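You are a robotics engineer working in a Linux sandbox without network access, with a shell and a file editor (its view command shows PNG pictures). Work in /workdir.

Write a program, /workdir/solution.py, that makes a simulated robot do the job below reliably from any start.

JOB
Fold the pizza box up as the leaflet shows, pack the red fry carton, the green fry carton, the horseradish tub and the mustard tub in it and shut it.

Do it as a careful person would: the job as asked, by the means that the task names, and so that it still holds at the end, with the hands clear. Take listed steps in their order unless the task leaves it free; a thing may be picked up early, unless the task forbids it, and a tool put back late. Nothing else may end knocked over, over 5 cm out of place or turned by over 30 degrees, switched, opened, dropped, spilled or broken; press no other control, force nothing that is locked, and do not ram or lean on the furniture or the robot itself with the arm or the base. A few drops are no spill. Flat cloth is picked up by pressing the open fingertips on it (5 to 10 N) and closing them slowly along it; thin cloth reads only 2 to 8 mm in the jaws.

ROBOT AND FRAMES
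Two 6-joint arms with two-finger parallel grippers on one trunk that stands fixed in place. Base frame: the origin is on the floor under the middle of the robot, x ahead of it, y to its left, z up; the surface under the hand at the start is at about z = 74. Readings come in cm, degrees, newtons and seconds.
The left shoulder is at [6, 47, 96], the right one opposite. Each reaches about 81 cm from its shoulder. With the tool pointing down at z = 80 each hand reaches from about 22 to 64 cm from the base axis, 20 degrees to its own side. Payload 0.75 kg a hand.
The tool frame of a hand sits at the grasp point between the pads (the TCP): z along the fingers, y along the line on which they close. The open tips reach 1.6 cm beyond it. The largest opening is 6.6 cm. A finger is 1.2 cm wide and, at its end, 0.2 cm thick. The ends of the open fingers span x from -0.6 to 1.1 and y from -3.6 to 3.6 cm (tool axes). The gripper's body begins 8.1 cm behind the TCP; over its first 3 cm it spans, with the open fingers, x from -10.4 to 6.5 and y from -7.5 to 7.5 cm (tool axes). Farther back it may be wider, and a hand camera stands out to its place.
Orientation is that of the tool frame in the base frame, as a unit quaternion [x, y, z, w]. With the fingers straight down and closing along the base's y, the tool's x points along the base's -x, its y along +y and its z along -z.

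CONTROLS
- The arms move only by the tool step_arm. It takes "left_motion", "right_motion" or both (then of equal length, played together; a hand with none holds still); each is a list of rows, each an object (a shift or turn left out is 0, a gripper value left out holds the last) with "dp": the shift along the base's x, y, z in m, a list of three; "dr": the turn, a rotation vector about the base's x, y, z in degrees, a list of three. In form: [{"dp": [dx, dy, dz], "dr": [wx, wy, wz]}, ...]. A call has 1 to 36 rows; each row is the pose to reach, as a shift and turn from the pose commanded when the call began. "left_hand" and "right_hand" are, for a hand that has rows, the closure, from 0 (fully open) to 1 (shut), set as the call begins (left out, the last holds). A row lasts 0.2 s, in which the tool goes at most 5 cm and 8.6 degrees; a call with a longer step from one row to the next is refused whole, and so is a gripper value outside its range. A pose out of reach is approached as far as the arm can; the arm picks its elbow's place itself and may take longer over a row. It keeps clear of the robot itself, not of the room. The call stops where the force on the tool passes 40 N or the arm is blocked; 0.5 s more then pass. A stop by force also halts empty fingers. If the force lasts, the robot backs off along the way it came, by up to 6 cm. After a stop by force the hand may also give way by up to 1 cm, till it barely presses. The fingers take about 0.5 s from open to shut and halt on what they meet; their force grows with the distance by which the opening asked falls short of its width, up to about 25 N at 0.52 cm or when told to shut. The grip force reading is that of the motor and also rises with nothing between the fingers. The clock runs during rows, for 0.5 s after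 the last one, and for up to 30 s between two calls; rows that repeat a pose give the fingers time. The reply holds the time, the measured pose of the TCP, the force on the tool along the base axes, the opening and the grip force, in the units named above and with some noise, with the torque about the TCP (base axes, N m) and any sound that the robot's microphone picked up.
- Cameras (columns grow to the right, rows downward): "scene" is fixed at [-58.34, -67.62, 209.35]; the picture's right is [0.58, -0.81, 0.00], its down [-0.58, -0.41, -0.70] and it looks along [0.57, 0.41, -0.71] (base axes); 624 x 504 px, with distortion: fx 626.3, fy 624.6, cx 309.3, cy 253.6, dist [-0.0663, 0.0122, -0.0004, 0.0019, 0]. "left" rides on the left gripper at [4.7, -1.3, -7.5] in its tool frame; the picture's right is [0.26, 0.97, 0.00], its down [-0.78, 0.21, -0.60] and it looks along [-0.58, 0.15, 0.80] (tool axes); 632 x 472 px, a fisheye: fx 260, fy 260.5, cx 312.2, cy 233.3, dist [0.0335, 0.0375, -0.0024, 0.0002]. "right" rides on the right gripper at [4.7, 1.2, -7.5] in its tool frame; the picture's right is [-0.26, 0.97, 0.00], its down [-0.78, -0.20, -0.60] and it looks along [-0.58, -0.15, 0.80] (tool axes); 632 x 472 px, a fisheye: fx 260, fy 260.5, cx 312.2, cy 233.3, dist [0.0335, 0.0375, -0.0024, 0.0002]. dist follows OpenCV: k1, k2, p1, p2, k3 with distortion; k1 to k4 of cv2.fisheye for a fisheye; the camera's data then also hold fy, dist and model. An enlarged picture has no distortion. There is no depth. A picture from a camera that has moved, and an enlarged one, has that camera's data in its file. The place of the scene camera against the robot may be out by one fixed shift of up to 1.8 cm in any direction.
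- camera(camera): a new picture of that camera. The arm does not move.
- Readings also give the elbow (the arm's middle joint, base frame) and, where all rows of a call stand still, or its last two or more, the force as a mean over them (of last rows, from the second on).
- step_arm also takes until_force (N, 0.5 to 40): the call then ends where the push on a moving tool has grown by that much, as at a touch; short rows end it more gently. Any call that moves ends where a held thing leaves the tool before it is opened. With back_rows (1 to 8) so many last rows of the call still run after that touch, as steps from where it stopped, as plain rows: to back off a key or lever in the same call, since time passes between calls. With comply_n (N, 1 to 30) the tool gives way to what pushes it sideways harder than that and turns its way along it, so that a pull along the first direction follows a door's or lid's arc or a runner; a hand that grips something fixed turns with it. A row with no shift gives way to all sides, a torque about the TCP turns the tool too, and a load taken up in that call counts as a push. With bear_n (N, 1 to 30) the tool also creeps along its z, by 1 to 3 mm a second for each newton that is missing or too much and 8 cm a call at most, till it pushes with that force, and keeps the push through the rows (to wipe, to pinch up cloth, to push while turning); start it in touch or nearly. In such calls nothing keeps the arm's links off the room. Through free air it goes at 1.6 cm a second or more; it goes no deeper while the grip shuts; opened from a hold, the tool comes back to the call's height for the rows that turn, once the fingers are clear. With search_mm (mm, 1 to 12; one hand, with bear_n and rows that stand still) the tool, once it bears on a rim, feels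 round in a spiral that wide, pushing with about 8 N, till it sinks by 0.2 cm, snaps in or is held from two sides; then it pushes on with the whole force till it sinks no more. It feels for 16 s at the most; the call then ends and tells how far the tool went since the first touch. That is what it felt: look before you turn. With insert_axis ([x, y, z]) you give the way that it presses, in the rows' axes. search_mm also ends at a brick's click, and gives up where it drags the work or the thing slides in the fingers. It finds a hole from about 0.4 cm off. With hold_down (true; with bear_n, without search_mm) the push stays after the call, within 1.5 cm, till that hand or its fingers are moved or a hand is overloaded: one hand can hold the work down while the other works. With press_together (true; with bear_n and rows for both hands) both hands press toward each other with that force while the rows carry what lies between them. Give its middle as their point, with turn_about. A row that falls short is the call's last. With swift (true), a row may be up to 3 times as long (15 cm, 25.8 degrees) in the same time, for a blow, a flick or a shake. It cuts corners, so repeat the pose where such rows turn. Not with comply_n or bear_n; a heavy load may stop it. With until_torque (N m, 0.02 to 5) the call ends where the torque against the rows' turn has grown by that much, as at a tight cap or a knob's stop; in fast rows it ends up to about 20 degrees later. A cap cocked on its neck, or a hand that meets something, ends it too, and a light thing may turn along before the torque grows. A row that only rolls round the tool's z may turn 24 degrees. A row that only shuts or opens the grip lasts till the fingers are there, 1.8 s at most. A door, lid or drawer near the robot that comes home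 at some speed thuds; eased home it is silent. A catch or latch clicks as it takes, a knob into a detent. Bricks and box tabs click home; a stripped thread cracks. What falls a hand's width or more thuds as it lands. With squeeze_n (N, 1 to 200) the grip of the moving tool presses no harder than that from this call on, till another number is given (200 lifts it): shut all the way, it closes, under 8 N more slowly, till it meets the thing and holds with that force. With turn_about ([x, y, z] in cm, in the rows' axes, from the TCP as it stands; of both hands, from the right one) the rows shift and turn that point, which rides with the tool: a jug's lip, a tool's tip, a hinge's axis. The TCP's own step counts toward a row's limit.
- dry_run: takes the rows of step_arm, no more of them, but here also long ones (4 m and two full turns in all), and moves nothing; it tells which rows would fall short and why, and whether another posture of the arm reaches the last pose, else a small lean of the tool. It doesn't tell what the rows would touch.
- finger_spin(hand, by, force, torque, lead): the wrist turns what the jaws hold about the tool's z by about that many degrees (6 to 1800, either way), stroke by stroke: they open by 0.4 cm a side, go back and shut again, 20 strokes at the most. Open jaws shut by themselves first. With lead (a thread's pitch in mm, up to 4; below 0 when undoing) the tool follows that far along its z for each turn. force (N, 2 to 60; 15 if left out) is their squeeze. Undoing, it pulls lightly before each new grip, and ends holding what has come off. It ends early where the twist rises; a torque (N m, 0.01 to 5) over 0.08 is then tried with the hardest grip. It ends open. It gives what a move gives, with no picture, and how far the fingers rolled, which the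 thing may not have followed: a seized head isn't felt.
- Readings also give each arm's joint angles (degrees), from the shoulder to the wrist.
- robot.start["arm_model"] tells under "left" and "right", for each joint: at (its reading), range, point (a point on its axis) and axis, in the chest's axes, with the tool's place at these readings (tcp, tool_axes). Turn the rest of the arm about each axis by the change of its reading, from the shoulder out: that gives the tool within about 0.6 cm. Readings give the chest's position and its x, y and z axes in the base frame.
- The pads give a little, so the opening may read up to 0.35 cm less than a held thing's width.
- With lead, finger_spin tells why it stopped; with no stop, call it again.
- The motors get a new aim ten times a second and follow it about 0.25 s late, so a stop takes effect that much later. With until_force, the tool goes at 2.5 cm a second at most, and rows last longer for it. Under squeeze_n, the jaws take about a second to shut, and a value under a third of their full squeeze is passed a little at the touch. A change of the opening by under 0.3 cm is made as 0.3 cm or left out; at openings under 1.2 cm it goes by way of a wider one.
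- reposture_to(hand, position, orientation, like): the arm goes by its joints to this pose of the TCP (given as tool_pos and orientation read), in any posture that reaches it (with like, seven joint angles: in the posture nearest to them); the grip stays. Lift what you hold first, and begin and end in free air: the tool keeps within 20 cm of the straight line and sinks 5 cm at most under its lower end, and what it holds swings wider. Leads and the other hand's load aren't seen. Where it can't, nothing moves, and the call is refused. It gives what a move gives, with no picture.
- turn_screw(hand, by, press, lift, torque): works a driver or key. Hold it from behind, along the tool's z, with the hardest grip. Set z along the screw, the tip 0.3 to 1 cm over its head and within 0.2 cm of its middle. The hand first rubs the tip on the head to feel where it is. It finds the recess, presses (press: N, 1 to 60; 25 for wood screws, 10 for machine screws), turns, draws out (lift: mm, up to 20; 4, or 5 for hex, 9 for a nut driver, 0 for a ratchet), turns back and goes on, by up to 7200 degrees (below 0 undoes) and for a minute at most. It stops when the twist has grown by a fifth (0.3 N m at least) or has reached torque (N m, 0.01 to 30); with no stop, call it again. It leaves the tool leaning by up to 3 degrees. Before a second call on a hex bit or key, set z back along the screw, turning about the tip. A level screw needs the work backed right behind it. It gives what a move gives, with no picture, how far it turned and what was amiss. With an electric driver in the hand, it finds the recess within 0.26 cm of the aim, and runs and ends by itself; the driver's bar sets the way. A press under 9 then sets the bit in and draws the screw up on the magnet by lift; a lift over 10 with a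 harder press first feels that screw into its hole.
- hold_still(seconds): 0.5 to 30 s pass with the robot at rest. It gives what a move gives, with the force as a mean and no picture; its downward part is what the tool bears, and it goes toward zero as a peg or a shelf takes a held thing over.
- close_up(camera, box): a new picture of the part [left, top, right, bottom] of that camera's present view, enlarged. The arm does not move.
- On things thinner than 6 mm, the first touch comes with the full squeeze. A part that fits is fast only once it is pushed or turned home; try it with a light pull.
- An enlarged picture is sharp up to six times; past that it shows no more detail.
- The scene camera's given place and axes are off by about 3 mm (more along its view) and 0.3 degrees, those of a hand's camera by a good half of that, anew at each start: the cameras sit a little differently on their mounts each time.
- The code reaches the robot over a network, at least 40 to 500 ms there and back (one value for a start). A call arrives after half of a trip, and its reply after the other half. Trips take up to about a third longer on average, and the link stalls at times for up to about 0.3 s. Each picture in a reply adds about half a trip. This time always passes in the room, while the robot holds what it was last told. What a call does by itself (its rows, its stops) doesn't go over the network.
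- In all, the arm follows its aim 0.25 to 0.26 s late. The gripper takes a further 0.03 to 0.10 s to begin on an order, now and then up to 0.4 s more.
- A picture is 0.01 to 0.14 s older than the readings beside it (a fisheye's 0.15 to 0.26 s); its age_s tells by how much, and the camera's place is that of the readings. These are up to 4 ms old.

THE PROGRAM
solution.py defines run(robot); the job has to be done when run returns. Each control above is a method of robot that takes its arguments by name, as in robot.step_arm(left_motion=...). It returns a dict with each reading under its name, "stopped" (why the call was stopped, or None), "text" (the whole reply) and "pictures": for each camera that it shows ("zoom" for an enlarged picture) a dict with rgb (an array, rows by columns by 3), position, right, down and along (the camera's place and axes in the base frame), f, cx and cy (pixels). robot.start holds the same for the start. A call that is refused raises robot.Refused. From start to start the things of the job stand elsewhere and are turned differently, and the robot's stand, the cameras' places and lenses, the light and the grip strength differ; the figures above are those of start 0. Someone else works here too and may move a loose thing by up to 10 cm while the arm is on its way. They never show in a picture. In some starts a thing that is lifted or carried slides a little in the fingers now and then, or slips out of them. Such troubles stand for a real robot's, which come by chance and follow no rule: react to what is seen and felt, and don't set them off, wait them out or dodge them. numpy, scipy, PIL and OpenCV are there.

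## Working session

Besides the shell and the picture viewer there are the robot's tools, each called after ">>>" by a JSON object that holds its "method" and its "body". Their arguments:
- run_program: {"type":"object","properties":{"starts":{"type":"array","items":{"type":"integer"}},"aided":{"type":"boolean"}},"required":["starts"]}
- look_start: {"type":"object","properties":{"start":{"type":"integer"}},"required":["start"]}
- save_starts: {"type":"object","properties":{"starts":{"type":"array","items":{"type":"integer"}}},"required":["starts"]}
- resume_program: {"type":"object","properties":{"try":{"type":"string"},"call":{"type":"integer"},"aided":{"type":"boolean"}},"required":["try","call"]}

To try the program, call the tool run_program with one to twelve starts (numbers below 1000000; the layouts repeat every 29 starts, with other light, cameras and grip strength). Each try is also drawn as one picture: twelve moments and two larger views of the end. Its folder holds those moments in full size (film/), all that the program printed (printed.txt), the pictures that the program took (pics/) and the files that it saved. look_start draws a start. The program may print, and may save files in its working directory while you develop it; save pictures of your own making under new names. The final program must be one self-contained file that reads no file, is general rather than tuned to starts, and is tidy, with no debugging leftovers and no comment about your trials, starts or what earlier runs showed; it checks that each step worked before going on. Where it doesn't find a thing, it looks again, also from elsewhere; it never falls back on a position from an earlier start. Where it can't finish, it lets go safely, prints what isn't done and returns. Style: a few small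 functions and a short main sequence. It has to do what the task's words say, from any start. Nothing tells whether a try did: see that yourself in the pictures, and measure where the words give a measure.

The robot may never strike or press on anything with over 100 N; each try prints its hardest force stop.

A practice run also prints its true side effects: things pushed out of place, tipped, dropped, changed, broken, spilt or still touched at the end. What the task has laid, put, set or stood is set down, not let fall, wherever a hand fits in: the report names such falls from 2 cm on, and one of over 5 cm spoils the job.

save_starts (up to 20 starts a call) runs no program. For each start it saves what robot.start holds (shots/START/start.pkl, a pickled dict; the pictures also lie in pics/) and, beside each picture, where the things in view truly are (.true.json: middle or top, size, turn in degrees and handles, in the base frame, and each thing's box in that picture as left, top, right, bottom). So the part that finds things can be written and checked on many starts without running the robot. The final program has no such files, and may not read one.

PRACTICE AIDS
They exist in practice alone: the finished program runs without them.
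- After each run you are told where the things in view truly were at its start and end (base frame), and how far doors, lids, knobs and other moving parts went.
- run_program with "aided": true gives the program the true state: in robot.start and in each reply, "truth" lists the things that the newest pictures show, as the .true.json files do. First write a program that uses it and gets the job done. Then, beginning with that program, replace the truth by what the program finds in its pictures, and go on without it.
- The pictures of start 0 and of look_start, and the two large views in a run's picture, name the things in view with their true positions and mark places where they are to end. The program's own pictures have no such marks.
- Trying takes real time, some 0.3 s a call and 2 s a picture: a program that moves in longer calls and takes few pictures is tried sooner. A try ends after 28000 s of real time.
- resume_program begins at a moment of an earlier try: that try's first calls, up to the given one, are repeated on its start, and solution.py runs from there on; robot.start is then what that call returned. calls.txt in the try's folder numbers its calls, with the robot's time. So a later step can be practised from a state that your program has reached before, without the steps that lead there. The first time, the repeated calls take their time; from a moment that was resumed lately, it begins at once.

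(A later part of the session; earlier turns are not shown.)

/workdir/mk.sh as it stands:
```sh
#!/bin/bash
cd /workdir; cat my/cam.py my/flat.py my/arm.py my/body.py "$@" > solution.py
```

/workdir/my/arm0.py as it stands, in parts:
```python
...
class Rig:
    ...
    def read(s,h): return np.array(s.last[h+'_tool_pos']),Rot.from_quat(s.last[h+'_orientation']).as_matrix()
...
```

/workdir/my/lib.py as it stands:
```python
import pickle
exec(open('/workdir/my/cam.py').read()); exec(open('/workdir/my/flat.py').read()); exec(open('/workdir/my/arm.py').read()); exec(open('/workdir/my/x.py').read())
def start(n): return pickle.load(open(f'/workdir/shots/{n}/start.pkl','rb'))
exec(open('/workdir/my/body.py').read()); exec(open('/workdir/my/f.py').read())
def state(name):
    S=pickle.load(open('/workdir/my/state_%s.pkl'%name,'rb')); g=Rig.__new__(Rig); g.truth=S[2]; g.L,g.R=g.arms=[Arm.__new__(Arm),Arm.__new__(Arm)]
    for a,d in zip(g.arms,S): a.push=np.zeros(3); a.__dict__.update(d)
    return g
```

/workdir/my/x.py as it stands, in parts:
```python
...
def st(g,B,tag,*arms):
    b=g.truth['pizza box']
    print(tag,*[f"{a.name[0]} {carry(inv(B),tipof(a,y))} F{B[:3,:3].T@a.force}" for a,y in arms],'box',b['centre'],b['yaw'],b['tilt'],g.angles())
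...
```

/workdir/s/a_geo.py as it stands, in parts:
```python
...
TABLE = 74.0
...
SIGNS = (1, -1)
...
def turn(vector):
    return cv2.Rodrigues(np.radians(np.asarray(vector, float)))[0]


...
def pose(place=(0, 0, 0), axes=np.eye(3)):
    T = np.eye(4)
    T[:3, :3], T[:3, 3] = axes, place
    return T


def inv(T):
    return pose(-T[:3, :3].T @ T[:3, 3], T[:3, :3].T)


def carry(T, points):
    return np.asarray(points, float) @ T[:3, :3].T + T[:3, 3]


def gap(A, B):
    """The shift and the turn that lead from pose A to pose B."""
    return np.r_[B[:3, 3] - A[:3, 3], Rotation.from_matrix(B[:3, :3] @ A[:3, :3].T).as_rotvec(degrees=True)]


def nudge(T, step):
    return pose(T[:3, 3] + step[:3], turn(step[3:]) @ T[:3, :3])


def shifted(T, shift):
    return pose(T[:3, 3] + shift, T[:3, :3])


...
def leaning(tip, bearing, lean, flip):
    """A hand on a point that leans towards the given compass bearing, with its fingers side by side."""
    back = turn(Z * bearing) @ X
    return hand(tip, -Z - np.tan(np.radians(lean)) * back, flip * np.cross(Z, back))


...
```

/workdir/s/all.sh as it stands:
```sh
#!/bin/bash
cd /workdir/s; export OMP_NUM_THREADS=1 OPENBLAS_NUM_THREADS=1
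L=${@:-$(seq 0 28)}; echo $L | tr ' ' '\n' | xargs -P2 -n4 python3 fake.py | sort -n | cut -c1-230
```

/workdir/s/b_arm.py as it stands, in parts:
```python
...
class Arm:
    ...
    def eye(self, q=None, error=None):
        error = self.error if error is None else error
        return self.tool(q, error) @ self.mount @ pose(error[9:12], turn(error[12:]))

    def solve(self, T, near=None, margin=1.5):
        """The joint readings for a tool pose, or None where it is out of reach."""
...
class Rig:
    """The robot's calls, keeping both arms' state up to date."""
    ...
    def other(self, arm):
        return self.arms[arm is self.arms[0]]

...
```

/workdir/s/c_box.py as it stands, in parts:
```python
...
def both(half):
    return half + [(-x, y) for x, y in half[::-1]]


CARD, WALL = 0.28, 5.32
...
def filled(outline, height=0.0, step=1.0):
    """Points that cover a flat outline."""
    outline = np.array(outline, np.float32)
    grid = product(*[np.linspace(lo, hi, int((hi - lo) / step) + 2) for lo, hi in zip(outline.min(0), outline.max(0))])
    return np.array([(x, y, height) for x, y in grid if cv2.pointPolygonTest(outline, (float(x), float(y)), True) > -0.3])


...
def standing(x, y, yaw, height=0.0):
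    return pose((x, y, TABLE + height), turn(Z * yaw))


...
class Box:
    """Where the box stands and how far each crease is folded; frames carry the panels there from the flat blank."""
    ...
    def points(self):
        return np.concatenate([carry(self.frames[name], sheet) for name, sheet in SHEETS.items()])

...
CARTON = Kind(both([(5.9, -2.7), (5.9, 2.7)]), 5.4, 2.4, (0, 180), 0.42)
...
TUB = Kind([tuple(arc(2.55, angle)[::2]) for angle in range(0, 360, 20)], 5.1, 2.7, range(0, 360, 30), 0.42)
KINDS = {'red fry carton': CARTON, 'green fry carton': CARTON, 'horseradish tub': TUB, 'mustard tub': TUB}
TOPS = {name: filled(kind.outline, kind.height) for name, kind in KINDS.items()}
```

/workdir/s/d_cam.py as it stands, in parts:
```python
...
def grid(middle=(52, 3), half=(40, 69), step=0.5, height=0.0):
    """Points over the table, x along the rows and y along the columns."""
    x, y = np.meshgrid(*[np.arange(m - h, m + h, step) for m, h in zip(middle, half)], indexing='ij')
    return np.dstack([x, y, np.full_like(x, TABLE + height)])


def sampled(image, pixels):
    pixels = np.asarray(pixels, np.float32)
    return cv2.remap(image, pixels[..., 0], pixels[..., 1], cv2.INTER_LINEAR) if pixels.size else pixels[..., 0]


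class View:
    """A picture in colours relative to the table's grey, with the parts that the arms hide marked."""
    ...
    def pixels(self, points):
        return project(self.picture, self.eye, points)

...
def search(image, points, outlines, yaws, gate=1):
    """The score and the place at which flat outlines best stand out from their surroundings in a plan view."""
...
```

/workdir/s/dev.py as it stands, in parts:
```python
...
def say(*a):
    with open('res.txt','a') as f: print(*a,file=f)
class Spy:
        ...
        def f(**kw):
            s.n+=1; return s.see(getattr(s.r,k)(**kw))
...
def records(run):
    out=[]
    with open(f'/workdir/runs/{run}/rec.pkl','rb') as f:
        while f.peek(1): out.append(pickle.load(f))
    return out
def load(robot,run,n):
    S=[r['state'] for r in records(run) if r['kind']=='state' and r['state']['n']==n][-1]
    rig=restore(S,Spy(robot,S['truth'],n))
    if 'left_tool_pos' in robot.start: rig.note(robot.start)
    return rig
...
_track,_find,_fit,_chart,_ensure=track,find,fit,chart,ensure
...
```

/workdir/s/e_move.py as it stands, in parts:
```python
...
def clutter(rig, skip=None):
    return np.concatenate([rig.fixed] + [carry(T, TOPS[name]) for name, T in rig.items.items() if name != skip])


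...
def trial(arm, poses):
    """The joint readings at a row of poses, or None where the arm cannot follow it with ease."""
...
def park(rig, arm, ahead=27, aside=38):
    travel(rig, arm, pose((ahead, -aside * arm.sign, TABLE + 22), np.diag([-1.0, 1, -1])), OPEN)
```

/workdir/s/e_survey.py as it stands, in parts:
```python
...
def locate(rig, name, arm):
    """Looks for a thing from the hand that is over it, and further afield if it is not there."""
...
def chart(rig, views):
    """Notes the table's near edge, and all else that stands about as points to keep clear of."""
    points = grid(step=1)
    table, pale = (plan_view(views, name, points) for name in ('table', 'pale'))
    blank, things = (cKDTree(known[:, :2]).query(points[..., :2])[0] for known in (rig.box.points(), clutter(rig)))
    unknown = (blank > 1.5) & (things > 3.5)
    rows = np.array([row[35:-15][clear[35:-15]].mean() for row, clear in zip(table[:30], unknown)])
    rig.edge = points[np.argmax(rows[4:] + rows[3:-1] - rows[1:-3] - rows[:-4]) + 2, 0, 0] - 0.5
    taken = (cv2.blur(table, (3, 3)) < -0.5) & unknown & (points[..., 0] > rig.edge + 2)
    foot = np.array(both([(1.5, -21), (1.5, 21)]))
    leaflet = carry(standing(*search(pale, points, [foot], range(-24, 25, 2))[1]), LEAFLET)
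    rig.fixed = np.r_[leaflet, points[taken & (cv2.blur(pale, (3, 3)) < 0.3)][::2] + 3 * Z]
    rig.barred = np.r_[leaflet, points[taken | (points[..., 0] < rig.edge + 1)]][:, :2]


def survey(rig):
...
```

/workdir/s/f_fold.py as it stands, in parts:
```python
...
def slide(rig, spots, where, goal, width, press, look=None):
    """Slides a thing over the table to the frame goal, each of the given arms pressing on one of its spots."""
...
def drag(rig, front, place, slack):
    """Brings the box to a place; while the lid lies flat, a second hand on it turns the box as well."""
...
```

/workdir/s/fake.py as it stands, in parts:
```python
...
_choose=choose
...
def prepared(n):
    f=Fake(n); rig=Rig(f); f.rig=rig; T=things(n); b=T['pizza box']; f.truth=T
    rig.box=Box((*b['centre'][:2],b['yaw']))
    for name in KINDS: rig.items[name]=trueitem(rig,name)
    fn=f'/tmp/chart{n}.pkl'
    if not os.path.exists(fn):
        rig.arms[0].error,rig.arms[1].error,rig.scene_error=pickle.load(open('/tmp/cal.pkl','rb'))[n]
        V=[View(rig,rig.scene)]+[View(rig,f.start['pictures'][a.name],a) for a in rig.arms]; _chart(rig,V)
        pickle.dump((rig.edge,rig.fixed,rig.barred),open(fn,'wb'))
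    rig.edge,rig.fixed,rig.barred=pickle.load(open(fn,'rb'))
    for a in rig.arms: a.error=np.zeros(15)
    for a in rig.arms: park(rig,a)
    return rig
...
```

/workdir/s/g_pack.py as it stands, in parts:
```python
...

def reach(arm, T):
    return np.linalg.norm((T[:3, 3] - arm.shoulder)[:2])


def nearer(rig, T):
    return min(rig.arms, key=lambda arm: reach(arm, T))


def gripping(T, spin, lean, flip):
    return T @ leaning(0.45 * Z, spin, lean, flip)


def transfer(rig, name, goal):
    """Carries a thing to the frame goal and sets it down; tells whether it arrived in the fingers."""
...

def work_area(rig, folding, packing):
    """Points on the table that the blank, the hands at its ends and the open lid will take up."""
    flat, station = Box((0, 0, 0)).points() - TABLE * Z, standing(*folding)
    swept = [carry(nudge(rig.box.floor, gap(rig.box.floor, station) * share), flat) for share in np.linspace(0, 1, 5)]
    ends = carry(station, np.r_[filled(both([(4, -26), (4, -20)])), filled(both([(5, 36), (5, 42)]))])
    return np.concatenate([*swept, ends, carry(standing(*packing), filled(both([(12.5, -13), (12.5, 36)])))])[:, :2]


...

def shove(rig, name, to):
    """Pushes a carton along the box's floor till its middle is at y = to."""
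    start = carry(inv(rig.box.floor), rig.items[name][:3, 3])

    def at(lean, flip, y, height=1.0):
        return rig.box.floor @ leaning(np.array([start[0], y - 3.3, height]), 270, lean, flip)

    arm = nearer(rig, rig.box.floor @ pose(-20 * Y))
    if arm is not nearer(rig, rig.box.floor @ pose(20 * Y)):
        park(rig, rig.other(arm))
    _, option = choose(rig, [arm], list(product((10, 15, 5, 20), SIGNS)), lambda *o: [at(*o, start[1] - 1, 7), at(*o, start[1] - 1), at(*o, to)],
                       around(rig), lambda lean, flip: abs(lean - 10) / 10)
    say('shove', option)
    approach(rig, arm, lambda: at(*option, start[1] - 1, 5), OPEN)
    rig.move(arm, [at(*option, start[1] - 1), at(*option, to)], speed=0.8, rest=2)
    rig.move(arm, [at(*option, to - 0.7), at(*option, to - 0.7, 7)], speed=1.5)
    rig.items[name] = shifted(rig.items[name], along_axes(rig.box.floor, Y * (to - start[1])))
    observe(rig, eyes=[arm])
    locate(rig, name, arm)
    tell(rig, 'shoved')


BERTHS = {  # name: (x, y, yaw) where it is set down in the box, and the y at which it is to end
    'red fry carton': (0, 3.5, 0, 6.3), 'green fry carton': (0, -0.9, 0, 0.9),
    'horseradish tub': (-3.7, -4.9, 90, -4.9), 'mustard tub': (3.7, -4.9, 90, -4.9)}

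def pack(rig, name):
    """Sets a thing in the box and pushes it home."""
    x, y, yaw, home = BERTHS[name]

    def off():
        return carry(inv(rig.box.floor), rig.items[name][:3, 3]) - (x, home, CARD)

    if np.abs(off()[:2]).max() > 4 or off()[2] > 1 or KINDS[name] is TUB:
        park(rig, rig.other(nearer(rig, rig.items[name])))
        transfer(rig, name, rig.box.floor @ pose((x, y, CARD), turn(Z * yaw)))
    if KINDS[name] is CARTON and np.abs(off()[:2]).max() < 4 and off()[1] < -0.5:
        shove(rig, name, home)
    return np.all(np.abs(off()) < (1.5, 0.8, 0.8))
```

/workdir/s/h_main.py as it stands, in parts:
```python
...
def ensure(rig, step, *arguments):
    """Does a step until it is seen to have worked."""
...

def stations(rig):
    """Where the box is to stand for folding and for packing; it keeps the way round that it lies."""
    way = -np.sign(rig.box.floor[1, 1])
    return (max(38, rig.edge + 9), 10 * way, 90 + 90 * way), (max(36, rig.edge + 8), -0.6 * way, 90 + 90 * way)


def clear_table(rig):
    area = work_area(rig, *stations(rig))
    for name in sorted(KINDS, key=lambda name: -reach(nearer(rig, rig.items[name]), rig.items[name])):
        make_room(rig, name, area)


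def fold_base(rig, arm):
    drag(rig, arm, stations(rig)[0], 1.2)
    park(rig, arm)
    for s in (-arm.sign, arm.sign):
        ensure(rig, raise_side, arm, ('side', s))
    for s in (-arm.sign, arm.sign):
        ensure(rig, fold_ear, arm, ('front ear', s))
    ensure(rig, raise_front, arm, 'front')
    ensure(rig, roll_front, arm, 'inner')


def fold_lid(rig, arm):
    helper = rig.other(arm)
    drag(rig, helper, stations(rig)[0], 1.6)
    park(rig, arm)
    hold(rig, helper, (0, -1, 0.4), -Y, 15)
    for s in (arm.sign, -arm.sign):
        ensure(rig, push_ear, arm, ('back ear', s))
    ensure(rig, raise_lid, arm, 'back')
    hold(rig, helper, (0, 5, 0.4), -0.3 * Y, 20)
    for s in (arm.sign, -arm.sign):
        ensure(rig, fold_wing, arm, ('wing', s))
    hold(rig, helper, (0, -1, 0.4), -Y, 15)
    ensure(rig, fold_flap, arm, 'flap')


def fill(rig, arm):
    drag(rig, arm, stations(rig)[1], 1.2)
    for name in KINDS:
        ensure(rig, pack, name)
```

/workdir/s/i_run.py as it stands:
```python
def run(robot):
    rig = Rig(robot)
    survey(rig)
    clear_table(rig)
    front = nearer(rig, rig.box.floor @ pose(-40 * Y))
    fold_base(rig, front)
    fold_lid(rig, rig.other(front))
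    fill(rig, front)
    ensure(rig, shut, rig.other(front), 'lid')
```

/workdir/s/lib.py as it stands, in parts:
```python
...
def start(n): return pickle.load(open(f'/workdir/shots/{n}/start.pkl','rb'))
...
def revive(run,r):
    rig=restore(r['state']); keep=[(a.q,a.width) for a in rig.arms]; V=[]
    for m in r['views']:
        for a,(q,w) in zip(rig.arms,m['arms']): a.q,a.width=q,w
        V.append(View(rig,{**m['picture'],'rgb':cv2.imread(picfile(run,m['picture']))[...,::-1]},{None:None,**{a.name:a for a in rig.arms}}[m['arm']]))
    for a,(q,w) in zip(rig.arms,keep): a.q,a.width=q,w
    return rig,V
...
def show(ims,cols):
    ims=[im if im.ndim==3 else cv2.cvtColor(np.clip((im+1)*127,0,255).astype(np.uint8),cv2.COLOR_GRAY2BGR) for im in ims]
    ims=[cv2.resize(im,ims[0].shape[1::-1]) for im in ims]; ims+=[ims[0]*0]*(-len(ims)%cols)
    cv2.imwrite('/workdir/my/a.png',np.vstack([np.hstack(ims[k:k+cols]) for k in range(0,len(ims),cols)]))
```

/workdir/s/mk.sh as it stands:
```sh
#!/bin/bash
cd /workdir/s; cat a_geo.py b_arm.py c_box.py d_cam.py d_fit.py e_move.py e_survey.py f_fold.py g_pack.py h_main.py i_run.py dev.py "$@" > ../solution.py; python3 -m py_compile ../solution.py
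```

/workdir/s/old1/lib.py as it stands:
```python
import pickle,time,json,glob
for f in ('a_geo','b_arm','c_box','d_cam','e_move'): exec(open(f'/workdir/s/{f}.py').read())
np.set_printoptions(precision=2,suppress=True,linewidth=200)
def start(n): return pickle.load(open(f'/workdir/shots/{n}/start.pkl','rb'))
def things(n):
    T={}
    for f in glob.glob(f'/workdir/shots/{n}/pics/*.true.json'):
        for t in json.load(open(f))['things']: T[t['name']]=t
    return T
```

View /workdir/my/a.png

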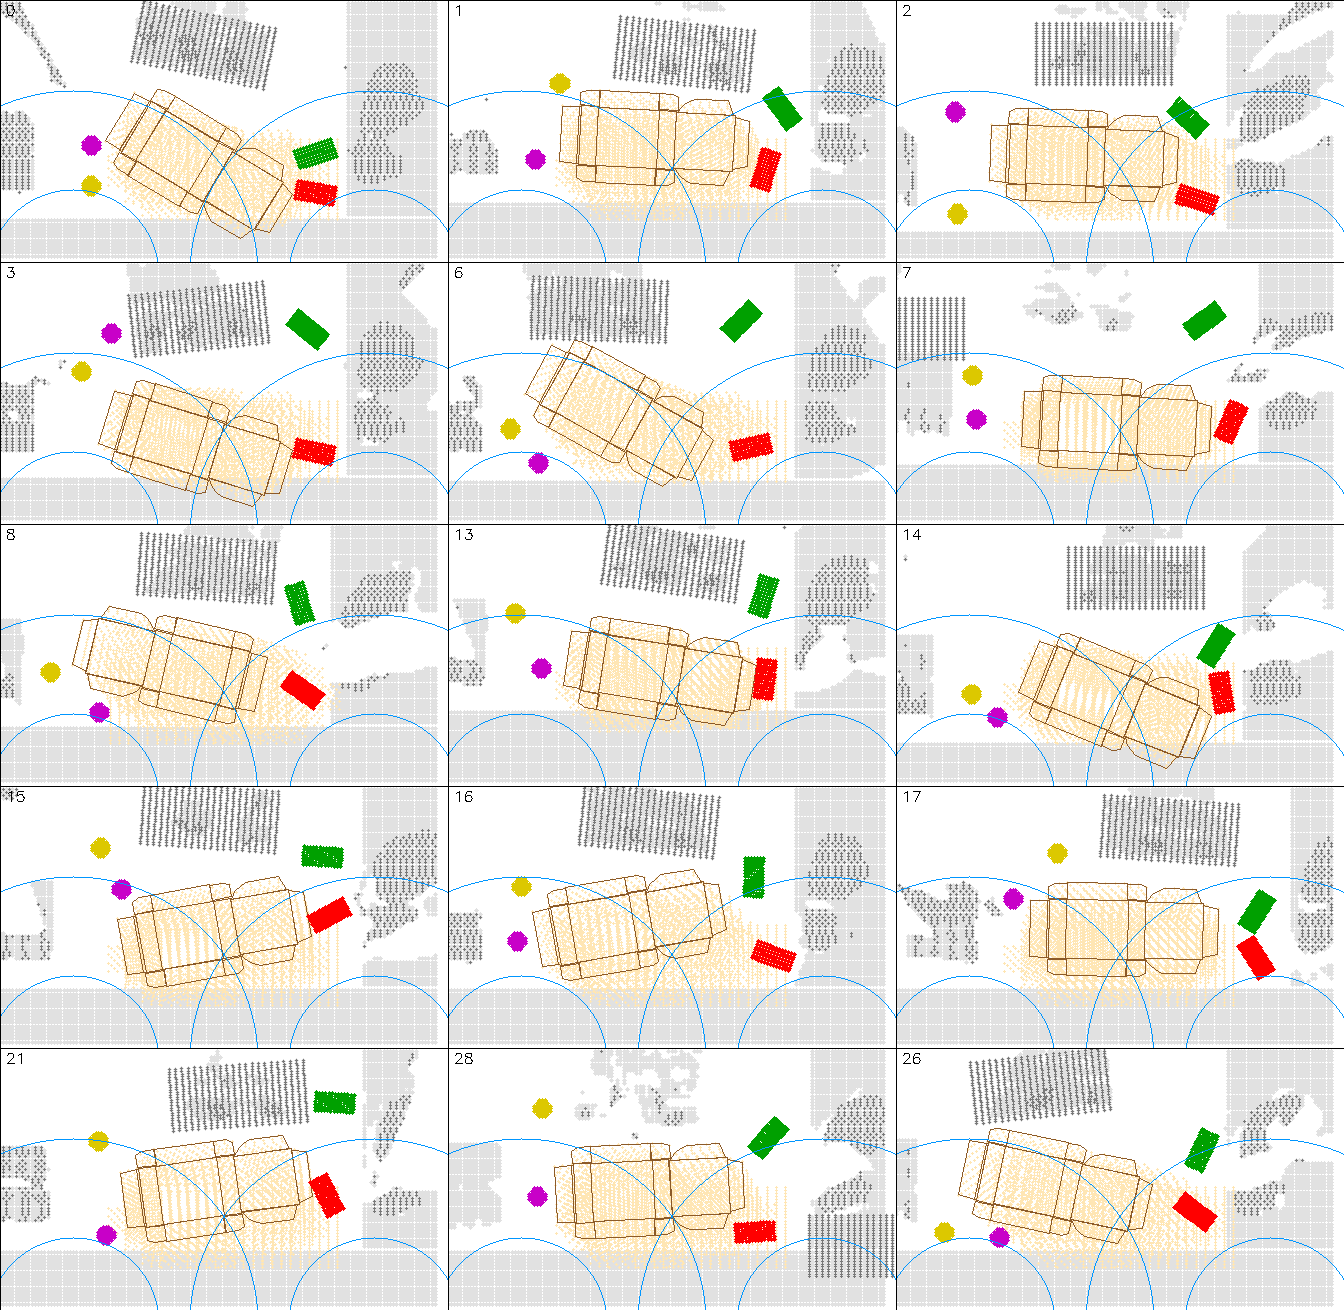

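```bash
cd /workdir/s; ls ../runs | tail -30 | tr '\n' ' '; cat > t.py <<'E'
exec(open('lib.py').read())
rig=Rig(type('R',(),{'start':start(0)})); a=rig.arms[1]
for lean in (0,20,-20):
  print(lean,[r for r in range(10,75) if all(a.solve(leaning(np.array([6+r,-47,TABLE+h]),180,lean,1),margin=5) is not None or a.solve(leaning(np.array([6+r,-47,TABLE+h]),180,lean,-1),margin=5) is not None for h in (0.4,8))])
ims=[]
for run in sorted(glob.glob('/workdir/runs/07[234]_*')):
    run=run.split('/')[-1]
    try: R=[r for r in records(run) if r['kind']=='chart']
    except Exception as e: continue
    if not R: continue
    rig,V=revive(run,R[0]); P=grid(step=1/3); tot=0; w=1e-3
    for v in V:
        px=v.pixels(P); rays=v.eye[:3,3]-P; st=(rays[...,2]/np.linalg.norm(rays,axis=2))**3*sampled(v.seen,px)
        col=np.dstack([sampled(c,px) for c in (v.light+v.redness-v.warmth,v.light,v.light+v.redness)])
        tot=tot+st[...,None]*col; w=w+st[...,None]
    im=np.ascontiguousarray(np.clip(np.exp(tot/w)*110,0,255).astype(np.uint8)[::-1,::-1])
    _chart(rig,V)
    for p in rig.fixed[::3]: cv2.circle(im,(int((72-p[1])*3),int((92-p[0])*3)),0,(255,0,255),-1)
    cv2.putText(im,run+' %.1f'%rig.edge,(5,15),0,.5,(255,255,255)); ims.append(im)
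show(ims[:15],3); print(len(ims))
E
python3 t.py
```

```text
053_start5 054_start10 055_start10 056_start10 057_start10 058_start10 059_start10 060_start10 061_start10 062_start10 063_start10 064_start10 065_start10 066_start10 067_start10 068_start10 069_start10 070_start10 071_start10 072_start10 073_start13 073_start22 073_start3 073_start8 074_start0 074_start1 074_start10 074_start2 074_start4 074_start9 0 [21, 22, 23, 24, 25, 26, 27, 28, 29, 30, 31, 32, 33, 34, 35, 36, 37, 38, 39, 40, 41, 42, 43, 44, 45, 46, 47, 48, 49, 50, 51, 52, 53, 54, 55, 56, 57, 58]
20 [32, 33, 34, 35, 36, 37, 38, 39, 40, 41, 42, 43, 44, 45, 46, 47, 48, 49, 50, 51, 52, 53, 54, 55, 56, 57, 58, 59, 60, 61, 62, 63, 64, 65]
-20 [13, 14, 15, 16, 17, 18, 19, 20, 21, 22, 23, 24, 25, 26, 27, 28, 29, 30, 31, 32, 33, 34, 35, 36, 37, 38, 39, 40, 41, 42, 43, 44, 45, 46, 47, 48, 49, 50]Traceback (most recent call last):
  File "/workdir/s/t.py", line 11, in <module>
    rig,V=revive(run,R[0]); P=grid(step=1/3); tot=0; w=1e-3
          ~~~~~~^^^^^^^^^^
  File "<string>", line 20, in revive
  File "<string>", line 15, in picfile
KeyError: 'k'
```

View /workdir/my/a.png

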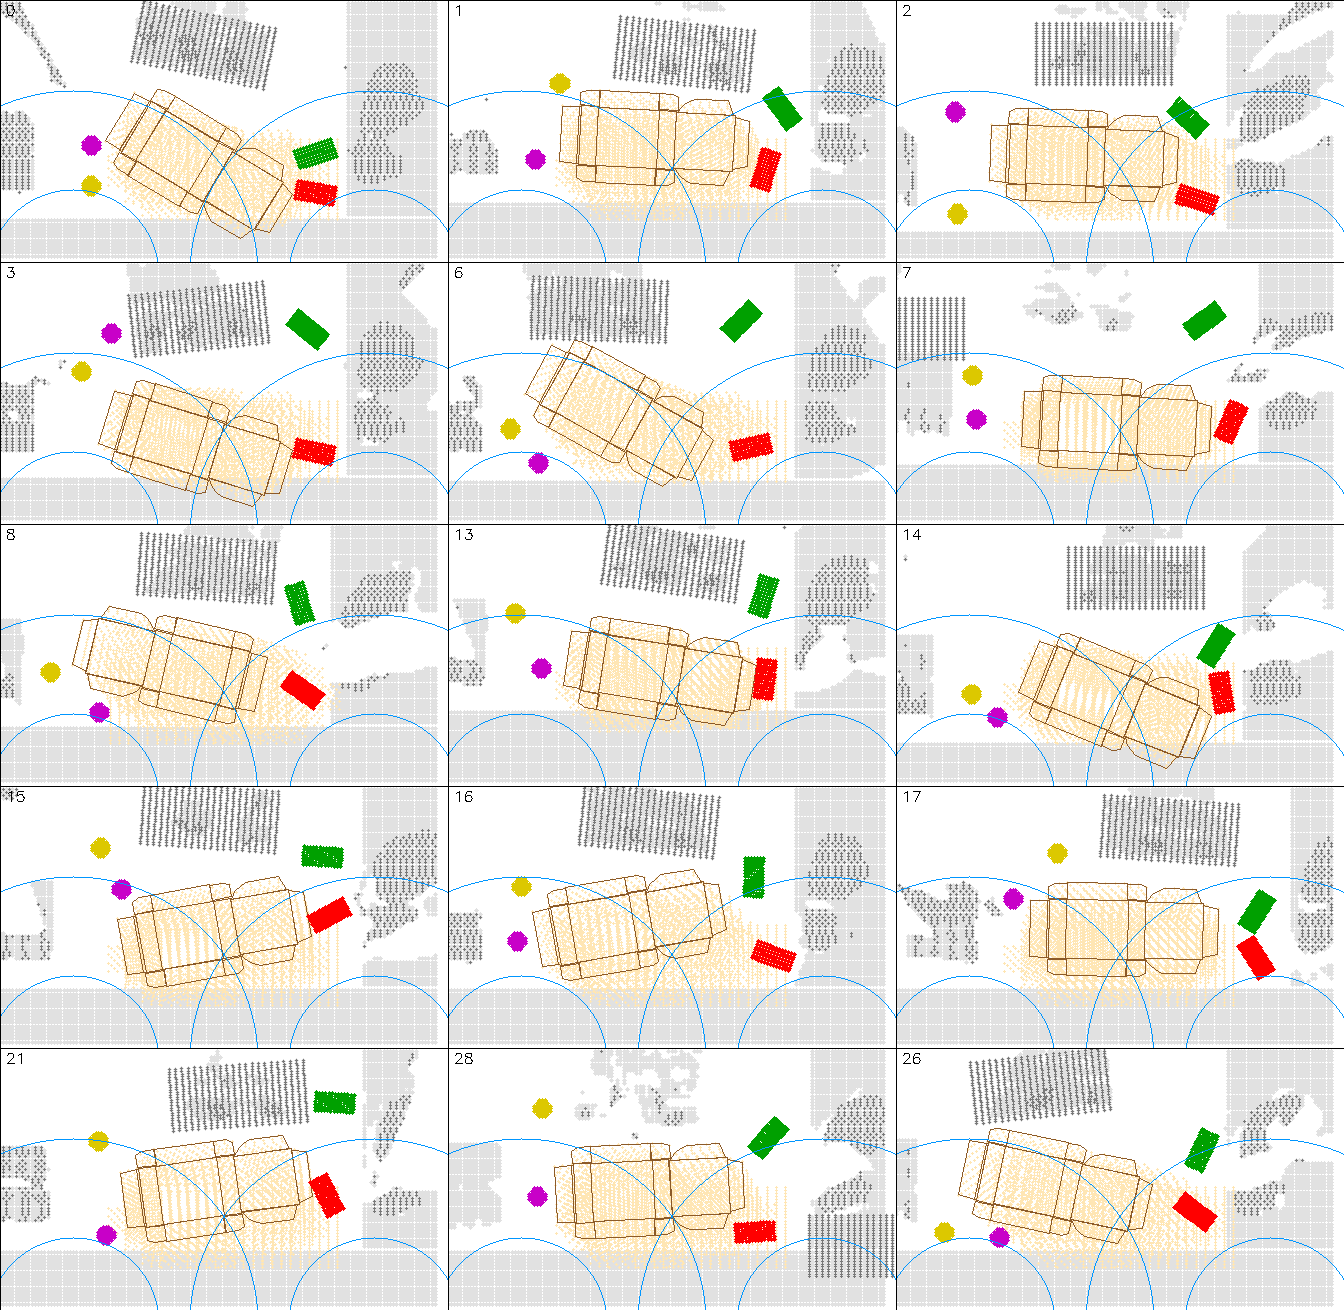

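```bash
cd /workdir/s; cat > t.py <<'E'
import sys
sys.argv=['x']; __name__='m'
exec(open('fake.py').read())
ims=[]
def pic(rig,V,tag):
    P=grid(step=1/3); tot=0; w=1e-3
    for v in V:
        px=v.pixels(P); rays=v.eye[:3,3]-P; st=(rays[...,2]/np.linalg.norm(rays,axis=2))**3*sampled(v.seen,px)
        col=np.dstack([sampled(c,px) for c in (v.light+v.redness-v.warmth,v.light,v.light+v.redness)])
        tot=tot+st[...,None]*col; w=w+st[...,None]
    im=np.ascontiguousarray(np.clip(np.exp(tot/w)*110,0,255).astype(np.uint8)[::-1,::-1])
    _chart(rig,V)
    for p in rig.fixed[::3]: cv2.circle(im,(int((72-p[1])*3),int((92-p[0])*3)),0,(255,0,255),-1)
    cv2.putText(im,tag+' %.1f'%rig.edge,(5,15),0,.5,(255,255,255)); ims.append(im)
for run in sorted(glob.glob('/workdir/runs/074_*')):
    run=run.split('/')[-1]
    R=[r for r in records(run) if r['kind']=='chart']
    pic(*revive(run,R[0]),run)
for n in (7,28,8,17,21,14,22,13,3):
    rig=prepared(n); f=rig.robot; r2=Rig(f); r2.box,r2.items=rig.box,rig.items
    r2.arms[0].error,r2.arms[1].error,r2.scene_error=pickle.load(open('/tmp/cal.pkl','rb'))[n]
    pic(r2,[View(r2,r2.scene)]+[View(r2,f.start['pictures'][a.name],a) for a in r2.arms],str(n))
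show(ims[:15],3); print(len(ims))
E
python3 t.py
```

```text
15
```

View /workdir/my/a.png

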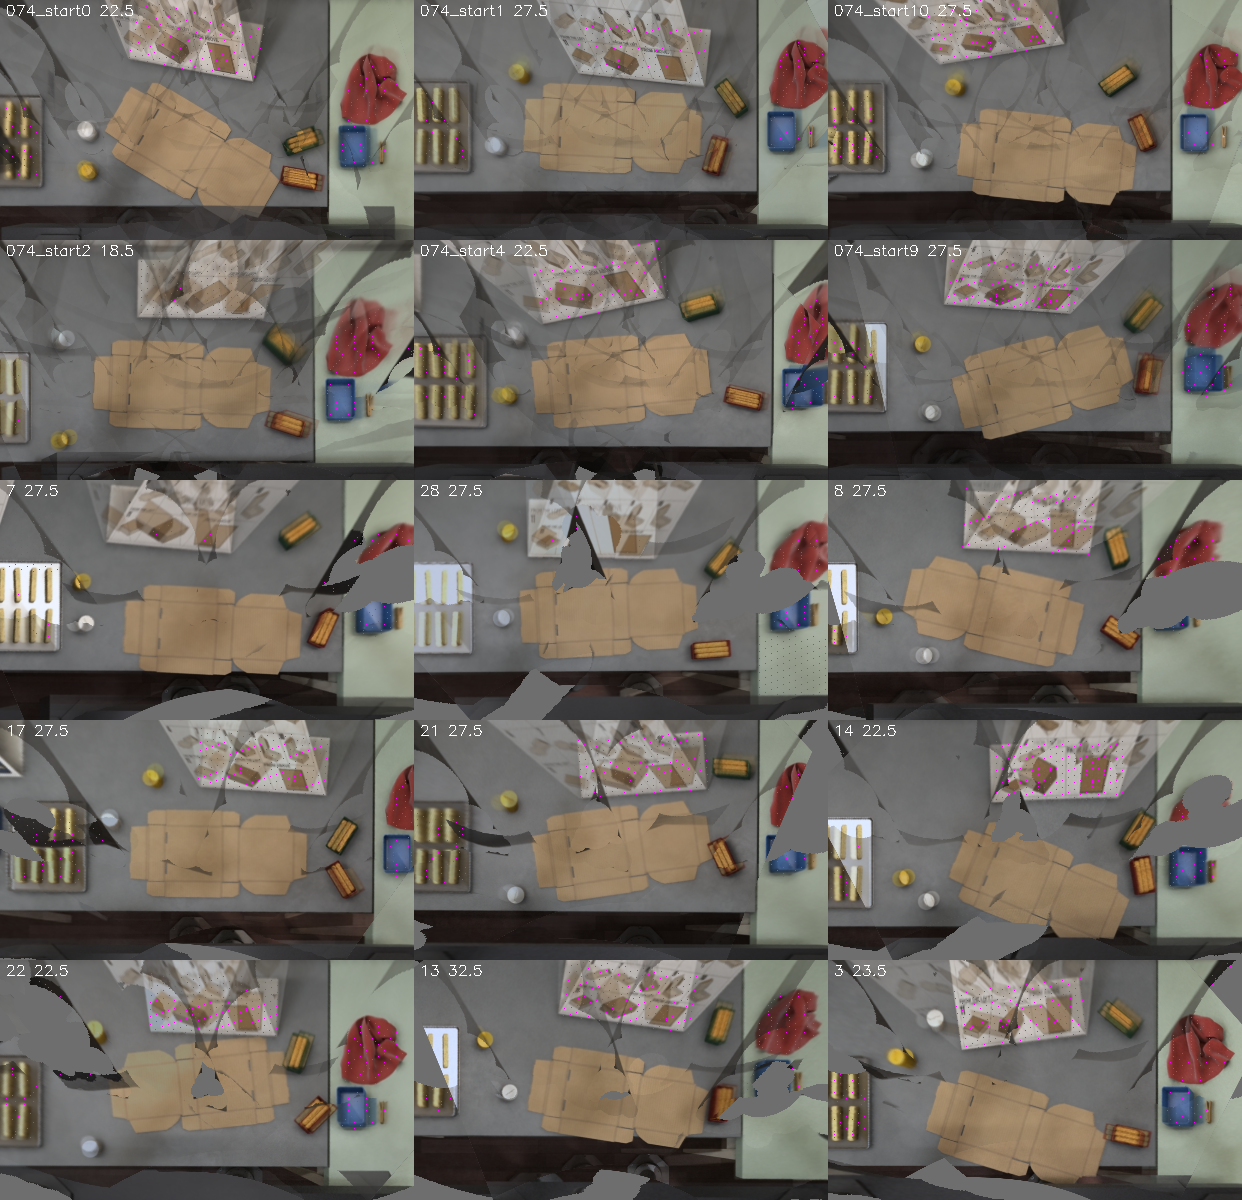

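```bash
cd /workdir/s; cat > t.py <<'E'
import sys
sys.argv=['x']; __name__='m'
exec(open('fake.py').read())
rig=prepared(0); rig.fixed=np.array([[200,0,74.]])
FOLDED={'front':89.5,'top':81.5,'inner':98,'back':34,'flap':63,**{(p,s):90 for p in ('side','front ear','back ear','wing') for s in SIGNS}}
for way in (1,-1):
  for x in (33,36,38,40.5):
    row=[]
    for y in (0,2,3,4,5,6,7,8):
        rig.box=Box((x,y*way,90+90*way),FOLDED); P=rig.box.points(); s=''
        for name,(bx,by,yaw,_) in BERTHS.items():
            arm=rig.arms['carton' in name]; G=rig.box.floor@pose((bx,by,CARD),turn(Z*yaw))
            try:
                _,o=_choose(rig,[arm],list(product((0,180),(0,10,20,30,40),SIGNS)),lambda *o:[gripping(G,*o),shifted(gripping(G,*o),8*Z)],P,lambda s,l,f:l,True); s+=str(o[1]//10)
            except Failed: s+='-'
        row.append(f'{y}:{s}')
    print(way,x,*row)
E
python3 t.py
```

```text
1 33 0:0000 2:0000 3:0000 4:0000 5:0100 6:0100 7:0200 8:0-00
1 36 0:0000 2:0000 3:0100 4:0100 5:0200 6:0200 7:0-00 8:1-00
1 38 0:0000 2:0100 3:0100 4:0200 5:0200 6:0300 7:1-00 8:1-00
1 40.5 0:0000 2:0100 3:0200 4:0200 5:1300 6:1-00 7:2-00 8:2-00
-1 33 0:0001 2:0001 3:0012 4:0012 5:0012 6:0013 7:0023 8:0024
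-1 36 0:0001 2:0012 3:0012 4:0013 5:0023 6:0024 7:0024 8:0034
-1 38 0:1012 2:0012 3:0013 4:0023 5:0024 6:0024 7:003- 8:003-
-1 40.5 0:2012 2:1013 3:0024 4:0024 5:002- 6:003- 7:003- 8:004-
```

```bash
cd /workdir/s; python3 - <<'E'
import re
g=open('g_pack.py').read()
a=g.index('def work_area'); b=g.index('def shove')
g=g[:a]+'''def stations(rig):
    """Where the box is to stand for folding and for packing; it keeps the way round that it lies."""
    way = -np.sign(rig.box.floor[1, 1])
    return (max(38, rig.edge + 9), 10 * way, 90 + 90 * way), (max(36, rig.edge + 8), 1 + 3 * way, 90 + 90 * way)


def work_area(rig):
    """Points on the table that the blank on its way to be folded and the fingers at its ends will take up."""
    flat, station = Box((0, 0, 0)).points() - TABLE * Z, standing(*stations(rig)[0])
    swept = [carry(nudge(rig.box.floor, gap(rig.box.floor, station) * share), flat) for share in np.linspace(0, 1, 7)]
    return np.concatenate([*swept, carry(station, np.r_[filled(both([(3, -25), (3, -20)])), filled(both([(3, 36), (3, 41.5)]))])])[:, :2]


def beside_lid(rig, places):
    """How much room is left for a hand over the given places once the open box stands ready for packing."""
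    lid = Box(stations(rig)[1], {'back': 34, 'flap': 63, ('wing', 1): 95, ('wing', -1): 95}).points()
    return cKDTree(lid[lid[:, 2] > TABLE + 7, :2]).query(places)[0] - 8


def free_spot(rig, name, area, sliding):
    """The best place for a thing: near to where it is, clear of the area and all else, and easy to take it from."""
    T = rig.items[name]
    arm, taken = nearer(rig, T), cKDTree(np.r_[area, clutter(rig, name)[:, :2], rig.barred])
    shifts = np.array(list(product(range(-30, 31), repeat=2)))
    places = T[:2, 3] + shifts
    distance = np.linalg.norm(places - arm.shoulder[:2], axis=1)
    ease = np.min([beside_lid(rig, places), 58 - distance, distance - 21, places[:, 0] - rig.edge, taken.query(places)[0] - 2.5], 0)
    shifts, ease, found = shifts[ease > 0], ease[ease > 0], []
    for yaw in (0,) if sliding or KINDS[name] is TUB else range(-90, 90, 10):
        turned = pose(T[:3, 3], turn(Z * yaw) @ T[:3, :3])
        clear = taken.query(carry(turned, TOPS[name])[:, :2] + shifts[:, None])[0].min(1) - 0.75
        price = np.linalg.norm(shifts, axis=1) / 12 + abs(yaw) / 200 - np.minimum(ease, 2.5) / 2 - np.minimum(clear, 2) + 9 * (clear < 0)
        found.append((price.min(), shifted(turned, (*shifts[price.argmin()], 0))))
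    return min(found, key=lambda entry: entry[0])[1]


def make_room(rig, name, area):
    """Carries a thing to a free spot, or slides it there if it is too far off to be taken."""
    arm = nearer(rig, rig.items[name])
    far = reach(arm, rig.items[name]) > 58
    goal = free_spot(rig, name, area, far)
    say('room', name, rig.items[name][:2, 3], goal[:2, 3])
    if not far:
        transfer(rig, name, goal)
    elif slide(rig, {arm: [KINDS[name].height * Z]}, lambda: rig.items[name], goal, 2.5, 3, lambda: locate(rig, name, arm)):
        rig.items[name] = goal
        locate(rig, name, arm)


def clear_away(rig, name):
    """Sees to it that a thing is not in the way of the folding, nor under the open lid."""
    def clear():
        T = rig.items[name]
        return cdist(carry(T, TOPS[name])[:, :2], area).min() > 0.7 and beside_lid(rig, T[:2, 3]) > 0

    area = work_area(rig)
    if not clear():
        make_room(rig, name, area)
    return clear()


'''+g[b:]
a=g.index('def pack(')
g=g[:a]+'''def pack(rig, arm, name):
    """Sets a thing in the box and pushes it home; arm is the one at the box's front."""
    x, y, yaw, home = BERTHS[name]

    def off():
        return carry(inv(rig.box.floor), rig.items[name][:3, 3]) - (x, home, CARD)

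    if np.abs(off()[:2]).max() > 4 or off()[2] > 1 or KINDS[name] is TUB:
        covered = beside_lid(rig, rig.items[name][:2, 3]) < -0.5
        drag(rig, arm, stations(rig)[0 if covered else 1], 1.2)
        taker = nearer(rig, rig.items[name])
        park(rig, rig.other(taker))
        if covered or reach(taker, rig.items[name]) > 58:
            make_room(rig, name, np.r_[rig.box.points(), Box(stations(rig)[1], rig.box.angles).points()][:, :2])
            drag(rig, arm, stations(rig)[1], 1.2)
        transfer(rig, name, rig.box.floor @ pose((x, y, CARD), turn(Z * yaw)))
    if KINDS[name] is CARTON and np.abs(off()[:2]).max() < 4 and off()[1] < -0.5:
        shove(rig, name, home)
    return np.all(np.abs(off()) < (1.5, 0.8, 0.8))


'''
open('g_pack.py','w').write(g)
h=open('h_main.py').read()
a=h.index('def stations'); b=h.index('def fold_base')
h=h[:a]+h[b:]
a=h.index('def fill')
h=h[:a].rstrip()+'\n\n\n'
open('h_main.py','w').write(h)
open('i_run.py','w').write('''def run(robot):
    rig = Rig(robot)
    survey(rig)
    for name in KINDS:
        ensure(rig, clear_away, name)
    front = nearer(rig, rig.box.floor @ pose(-40 * Y))
    fold_base(rig, front)
    fold_lid(rig, rig.other(front))
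    for name in KINDS:
        ensure(rig, pack, front, name)
    ensure(rig, shut, rig.other(front), 'lid')
''')
e=open('e_survey.py').read()
e=e.replace("search(pale, points, [foot], range(-24, 25, 2))[1]","search(pale, points, [foot], range(-24, 25, 2), (points[..., 0] > 50) & (np.abs(points[..., 1]) < 30))[1]")
open('e_survey.py','w').write(e)
E
rm /tmp/chart*.pkl; time ./all.sh
```

```text
0 edge 22.5 ok 652s 210 calls ['red23', 'gre6'] cpu 21
1 edge 27.5 ok 635s 207 calls ['red8', 'mus6'] cpu 18
2 edge 18.5 ok 646s 209 calls ['red34', 'gre2'] cpu 20
3 edge 23.5 ok 660s 211 calls ['red22', 'gre13', 'hor10'] cpu 26
4 edge 22.5 ok 615s 199 calls ['gre11'] cpu 19
5 edge 27.5 ok 633s 206 calls ['hor5', 'gre11'] cpu 20
6 edge 22.5 FAILED no reach (pose 2) [('run', 10), ('pack', 161), ('make_room', 104), ('slide', 48), ('choose', 36)] ['-- 162 pack green fry carton'] ['red22', 'gre17'] cpu 18
7 edge 27.5 FAILED no reach (pose 2) [('run', 10), ('pack', 161), ('make_room', 104), ('slide', 48), ('choose', 36)] ['-- 162 pack green fry carton'] ['red3', 'gre16'] cpu 18
8 edge 27.5 ok 640s 207 calls ['red17', 'gre11'] cpu 27
9 edge 27.5 ok 650s 212 calls ['red3', 'hor3', 'gre7'] cpu 23
10 edge 27.5 ok 627s 206 calls ['gre7', 'mus4'] cpu 21
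11 edge 22.5 ok 637s 207 calls ['red4', 'gre11'] cpu 23
12 edge 18.5 ok 642s 209 calls ['red11', 'gre5'] cpu 24
13 edge 32.5 FAILED no room: 3 reach, things -0.2, with other arm -0.2 [('run', 10), ('pack', 163), ('transfer', 37), ('choose', 37)] ['-- 162 pack green fry carton'] ['red12', 'gre10'] cpu 17
14 edge 22.5 ok 618s 201 calls ['red11'] cpu 20
15 edge 27.5 ok 644s 211 calls ['red1', 'gre11', 'mus12'] cpu 22
16 edge 27.5 ok 638s 207 calls ['red12', 'gre6'] cpu 27
17 edge 27.5 FAILED no reach (pose 2) [('run', 10), ('pack', 161), ('make_room', 104), ('slide', 48), ('choose', 36)] ['-- 174 pack mustard tub'] ['mus15'] cpu 25
18 edge 27.5 ok 628s 203 calls ['red7'] cpu 22
19 edge 32.5 FAILED no room: 3 reach, things -0.6, with other arm -0.6 [('run', 10), ('pack', 163), ('transfer', 37), ('choose', 37)] ['-- 170 pack green fry carton'] ['red4', 'hor3', 'gre5'] cpu 21
20 edge 28.5 FAILED no reach (pose 2) [('run', 10), ('pack', 161), ('make_room', 104), ('slide', 48), ('choose', 36)] ['-- 162 pack green fry carton'] ['red6', 'gre22'] cpu 22
21 edge 27.5 FAILED no reach (pose 2) [('run', 10), ('pack', 161), ('make_room', 104), ('slide', 48), ('choose', 36)] ['-- 170 pack green fry carton'] ['red4', 'hor4', 'gre15'] cpu 24
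22 edge 22.5 ok 645s 213 calls ['red9', 'gre4', 'mus5'] cpu 26
23 edge 22.5 ok 647s 209 calls ['red25', 'gre5'] cpu 23
24 edge 22.5 ok 638s 209 calls ['red3', 'gre7'] cpu 23
25 edge 22.5 ok 632s 203 calls ['red14'] cpu 21
26 edge 27.5 ok 652s 212 calls ['red17', 'hor9', 'gre3'] cpu 20
27 edge 27.5 FAILED no reach (pose 2) [('run', 10), ('pack', 163), ('transfer', 37), ('choose', 36)] ['-- 162 pack green fry carton'] ['red3', 'gre5'] cpu 13
28 edge 27.5 ok 651s 210 calls ['red12', 'gre5', 'mus12'] cpu 24
real	5m43.564s
user	10m26.179s
sys	0m2.319s
```

```bash
cd /workdir/s; python3 - <<'E'
g=open('g_pack.py').read()
g=g.replace('''    way = -np.sign(rig.box.floor[1, 1])
    return (max(38, rig.edge + 9), 10 * way, 90 + 90 * way), (max(36, rig.edge + 8), 1 + 3 * way, 90 + 90 * way)''','''    way, ahead = -np.sign(rig.box.floor[1, 1]), max(36, rig.edge + 7)
    return (max(38, rig.edge + 9), 10 * way, 90 + 90 * way), (ahead, 0.8 + (2.6 - (ahead - 36) / 3) * way, 90 + 90 * way)''')
g=g.replace("58 - distance, distance - 21","REACH - 0.5 - distance, distance - 21")
g=g.replace('''def reach(arm, T):''','''REACH = 57


def reach(arm, T):''')
a=g.index('def make_room'); b=g.index('def clear_away')
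g=g[:a]+'''def make_room(rig, name, area):
    """Carries a thing to a free spot, or slides it there in stages if it is too far off to be taken."""
    arm = nearer(rig, rig.items[name])
    if reach(arm, rig.items[name]) < REACH:
        say('room', name, rig.items[name][:2, 3], free_spot(rig, name, area, False)[:2, 3])
        transfer(rig, name, free_spot(rig, name, area, False))
    for _ in range(5):
        if reach(arm, rig.items[name]) < REACH:
            return
        step = gap(rig.items[name], free_spot(rig, name, area, True))
        goal = nudge(rig.items[name], step * min(1, 11 / np.linalg.norm(step)))
        say('room', name, rig.items[name][:2, 3], goal[:2, 3])
        if slide(rig, {arm: [KINDS[name].height * Z]}, lambda: rig.items[name], goal, 2.5, 3, lambda: locate(rig, name, arm)):
            rig.items[name] = goal
            locate(rig, name, arm)


'''+g[b:]
g=g.replace("reach(taker, rig.items[name]) > 58","reach(taker, rig.items[name]) > REACH")
open('g_pack.py','w').write(g)
E
time ./all.sh 6 7 13 17 19 20 21 27
```

```text
6 edge 22.5 FAILED no reach (pose 2) [('run', 10), ('pack', 168), ('make_room', 111), ('slide', 48), ('choose', 36)] ['-- 162 pack green fry carton'] ['red22', 'gre11'] cpu 14
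7 edge 27.5 ok 648s 210 calls ['red3', 'gre11', 'gre7'] cpu 19
13 edge 32.5 ok 651s 211 calls ['red12', 'gre11', 'mus4'] cpu 19
17 edge 27.5 ok 623s 203 calls ['mus11', 'mus6'] cpu 18
19 edge 32.5 ok 661s 218 calls ['red6', 'hor3', 'gre7', 'mus6'] cpu 19
20 edge 28.5 ok 652s 210 calls ['red11', 'gre11', 'gre11'] cpu 19
21 edge 27.5 ok 676s 222 calls ['red4', 'hor4', 'gre11', 'gre6', 'mus4'] cpu 21
27 edge 27.5 ok 640s 208 calls ['red4', 'gre7'] cpu 18
real	1m18.254s
user	2m28.599s
sys	0m0.328s
```

```bash
cd /workdir/s; python3 - <<'E'
g=open('g_pack.py').read()
g=g.replace("goal = nudge(rig.items[name], step * min(1, 11 / np.linalg.norm(step)))","goal = nudge(rig.items[name], step * min(1, (7 if reach(arm, rig.items[name]) > 69 else 12) / np.linalg.norm(step)))")
open('g_pack.py','w').write(g)
E
time ./all.sh 6 20 3 21; ./mk.sh; cat res.sh
```

```text
3 edge 23.5 ok 661s 211 calls ['red22', 'gre12', 'hor11'] cpu 19
6 edge 22.5 FAILED no reach (pose 2) [('run', 10), ('pack', 168), ('make_room', 111), ('slide', 48), ('choose', 36)] ['-- 162 pack green fry carton'] ['red22', 'gre7'] cpu 16
20 edge 28.5 ok 651s 210 calls ['red11', 'gre7', 'gre12'] cpu 20
21 edge 27.5 ok 673s 222 calls ['red4', 'hor4', 'gre7', 'gre10', 'mus4'] cpu 20
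#!/bin/bash
# res.sh run pattern-from
for d in /workdir/runs/$1_*; do echo "== $d"; sed -n "/${2:-.}/,\$p" $d/res.txt | cut -c1-${3:-170}; done
real	1m15.616s
user	1m15.390s
sys	0m0.209s
```

```bash
cd /workdir/s; cat > t.py <<'E'
import sys
sys.argv=['x']; __name__='m'
exec(open('fake.py').read())
rig=prepared(6); a=rig.arms[1]; print(rig.items['green fry carton'][:3,3],reach(a,rig.items['green fry carton']), a.limits)
for lean in (20,30,35,40,45,50,60):
  for b in (180,165):
    R=[r for r in range(45,85) if any(trial(a,[leaning(np.array([6+r,-47,TABLE+h]),b,lean,f) for h in (5.4,2.4)]) is not None for f in SIGNS)]
    print(lean,b,R[0],R[-1],len(R)-(R[-1]-R[0]+1), a.solve(leaning(np.array([6+R[-1]-7,-47,TABLE+2.4]),b,lean,1)))
E
python3 t.py
```

```text
[ 73.5 -21.7  74. ] 72.08564350826036 [[-175.  175.]
 [-104.   70.]
 [   2.  157.]
 [-175.  175.]
 [-105.  126.]
 [-175.  175.]]
20 180 45 66 0 None
20 165 45 66 0 [   2.19   46.97   74.21   -9.05   40.01 -156.83]
30 180 45 69 0 None
30 165 45 69 0 [   3.18   48.38   75.03  -18.68   29.15 -147.67]
35 180 46 70 0 None
35 165 45 70 0 [   3.67   48.74   76.68  -27.51   23.43 -138.99]
40 180 54 71 0 None
40 165 45 71 0 [   4.14   49.49   77.86  -41.23   18.65 -125.41]
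45 180 60 72 0 None
45 165 45 72 0 [   4.57   50.64   78.54  -61.77   15.6  -105.02]
50 180 65 73 0 None
50 165 45 72 0 [  5.06  50.69  81.97 -93.28  15.26 -73.39]Traceback (most recent call last):
  File "/workdir/s/t.py", line 8, in <module>
    print(lean,b,R[0],R[-1],len(R)-(R[-1]-R[0]+1), a.solve(leaning(np.array([6+R[-1]-7,-47,TABLE+2.4]),b,lean,1)))
                 ~^^^
IndexError: list index out of range
```

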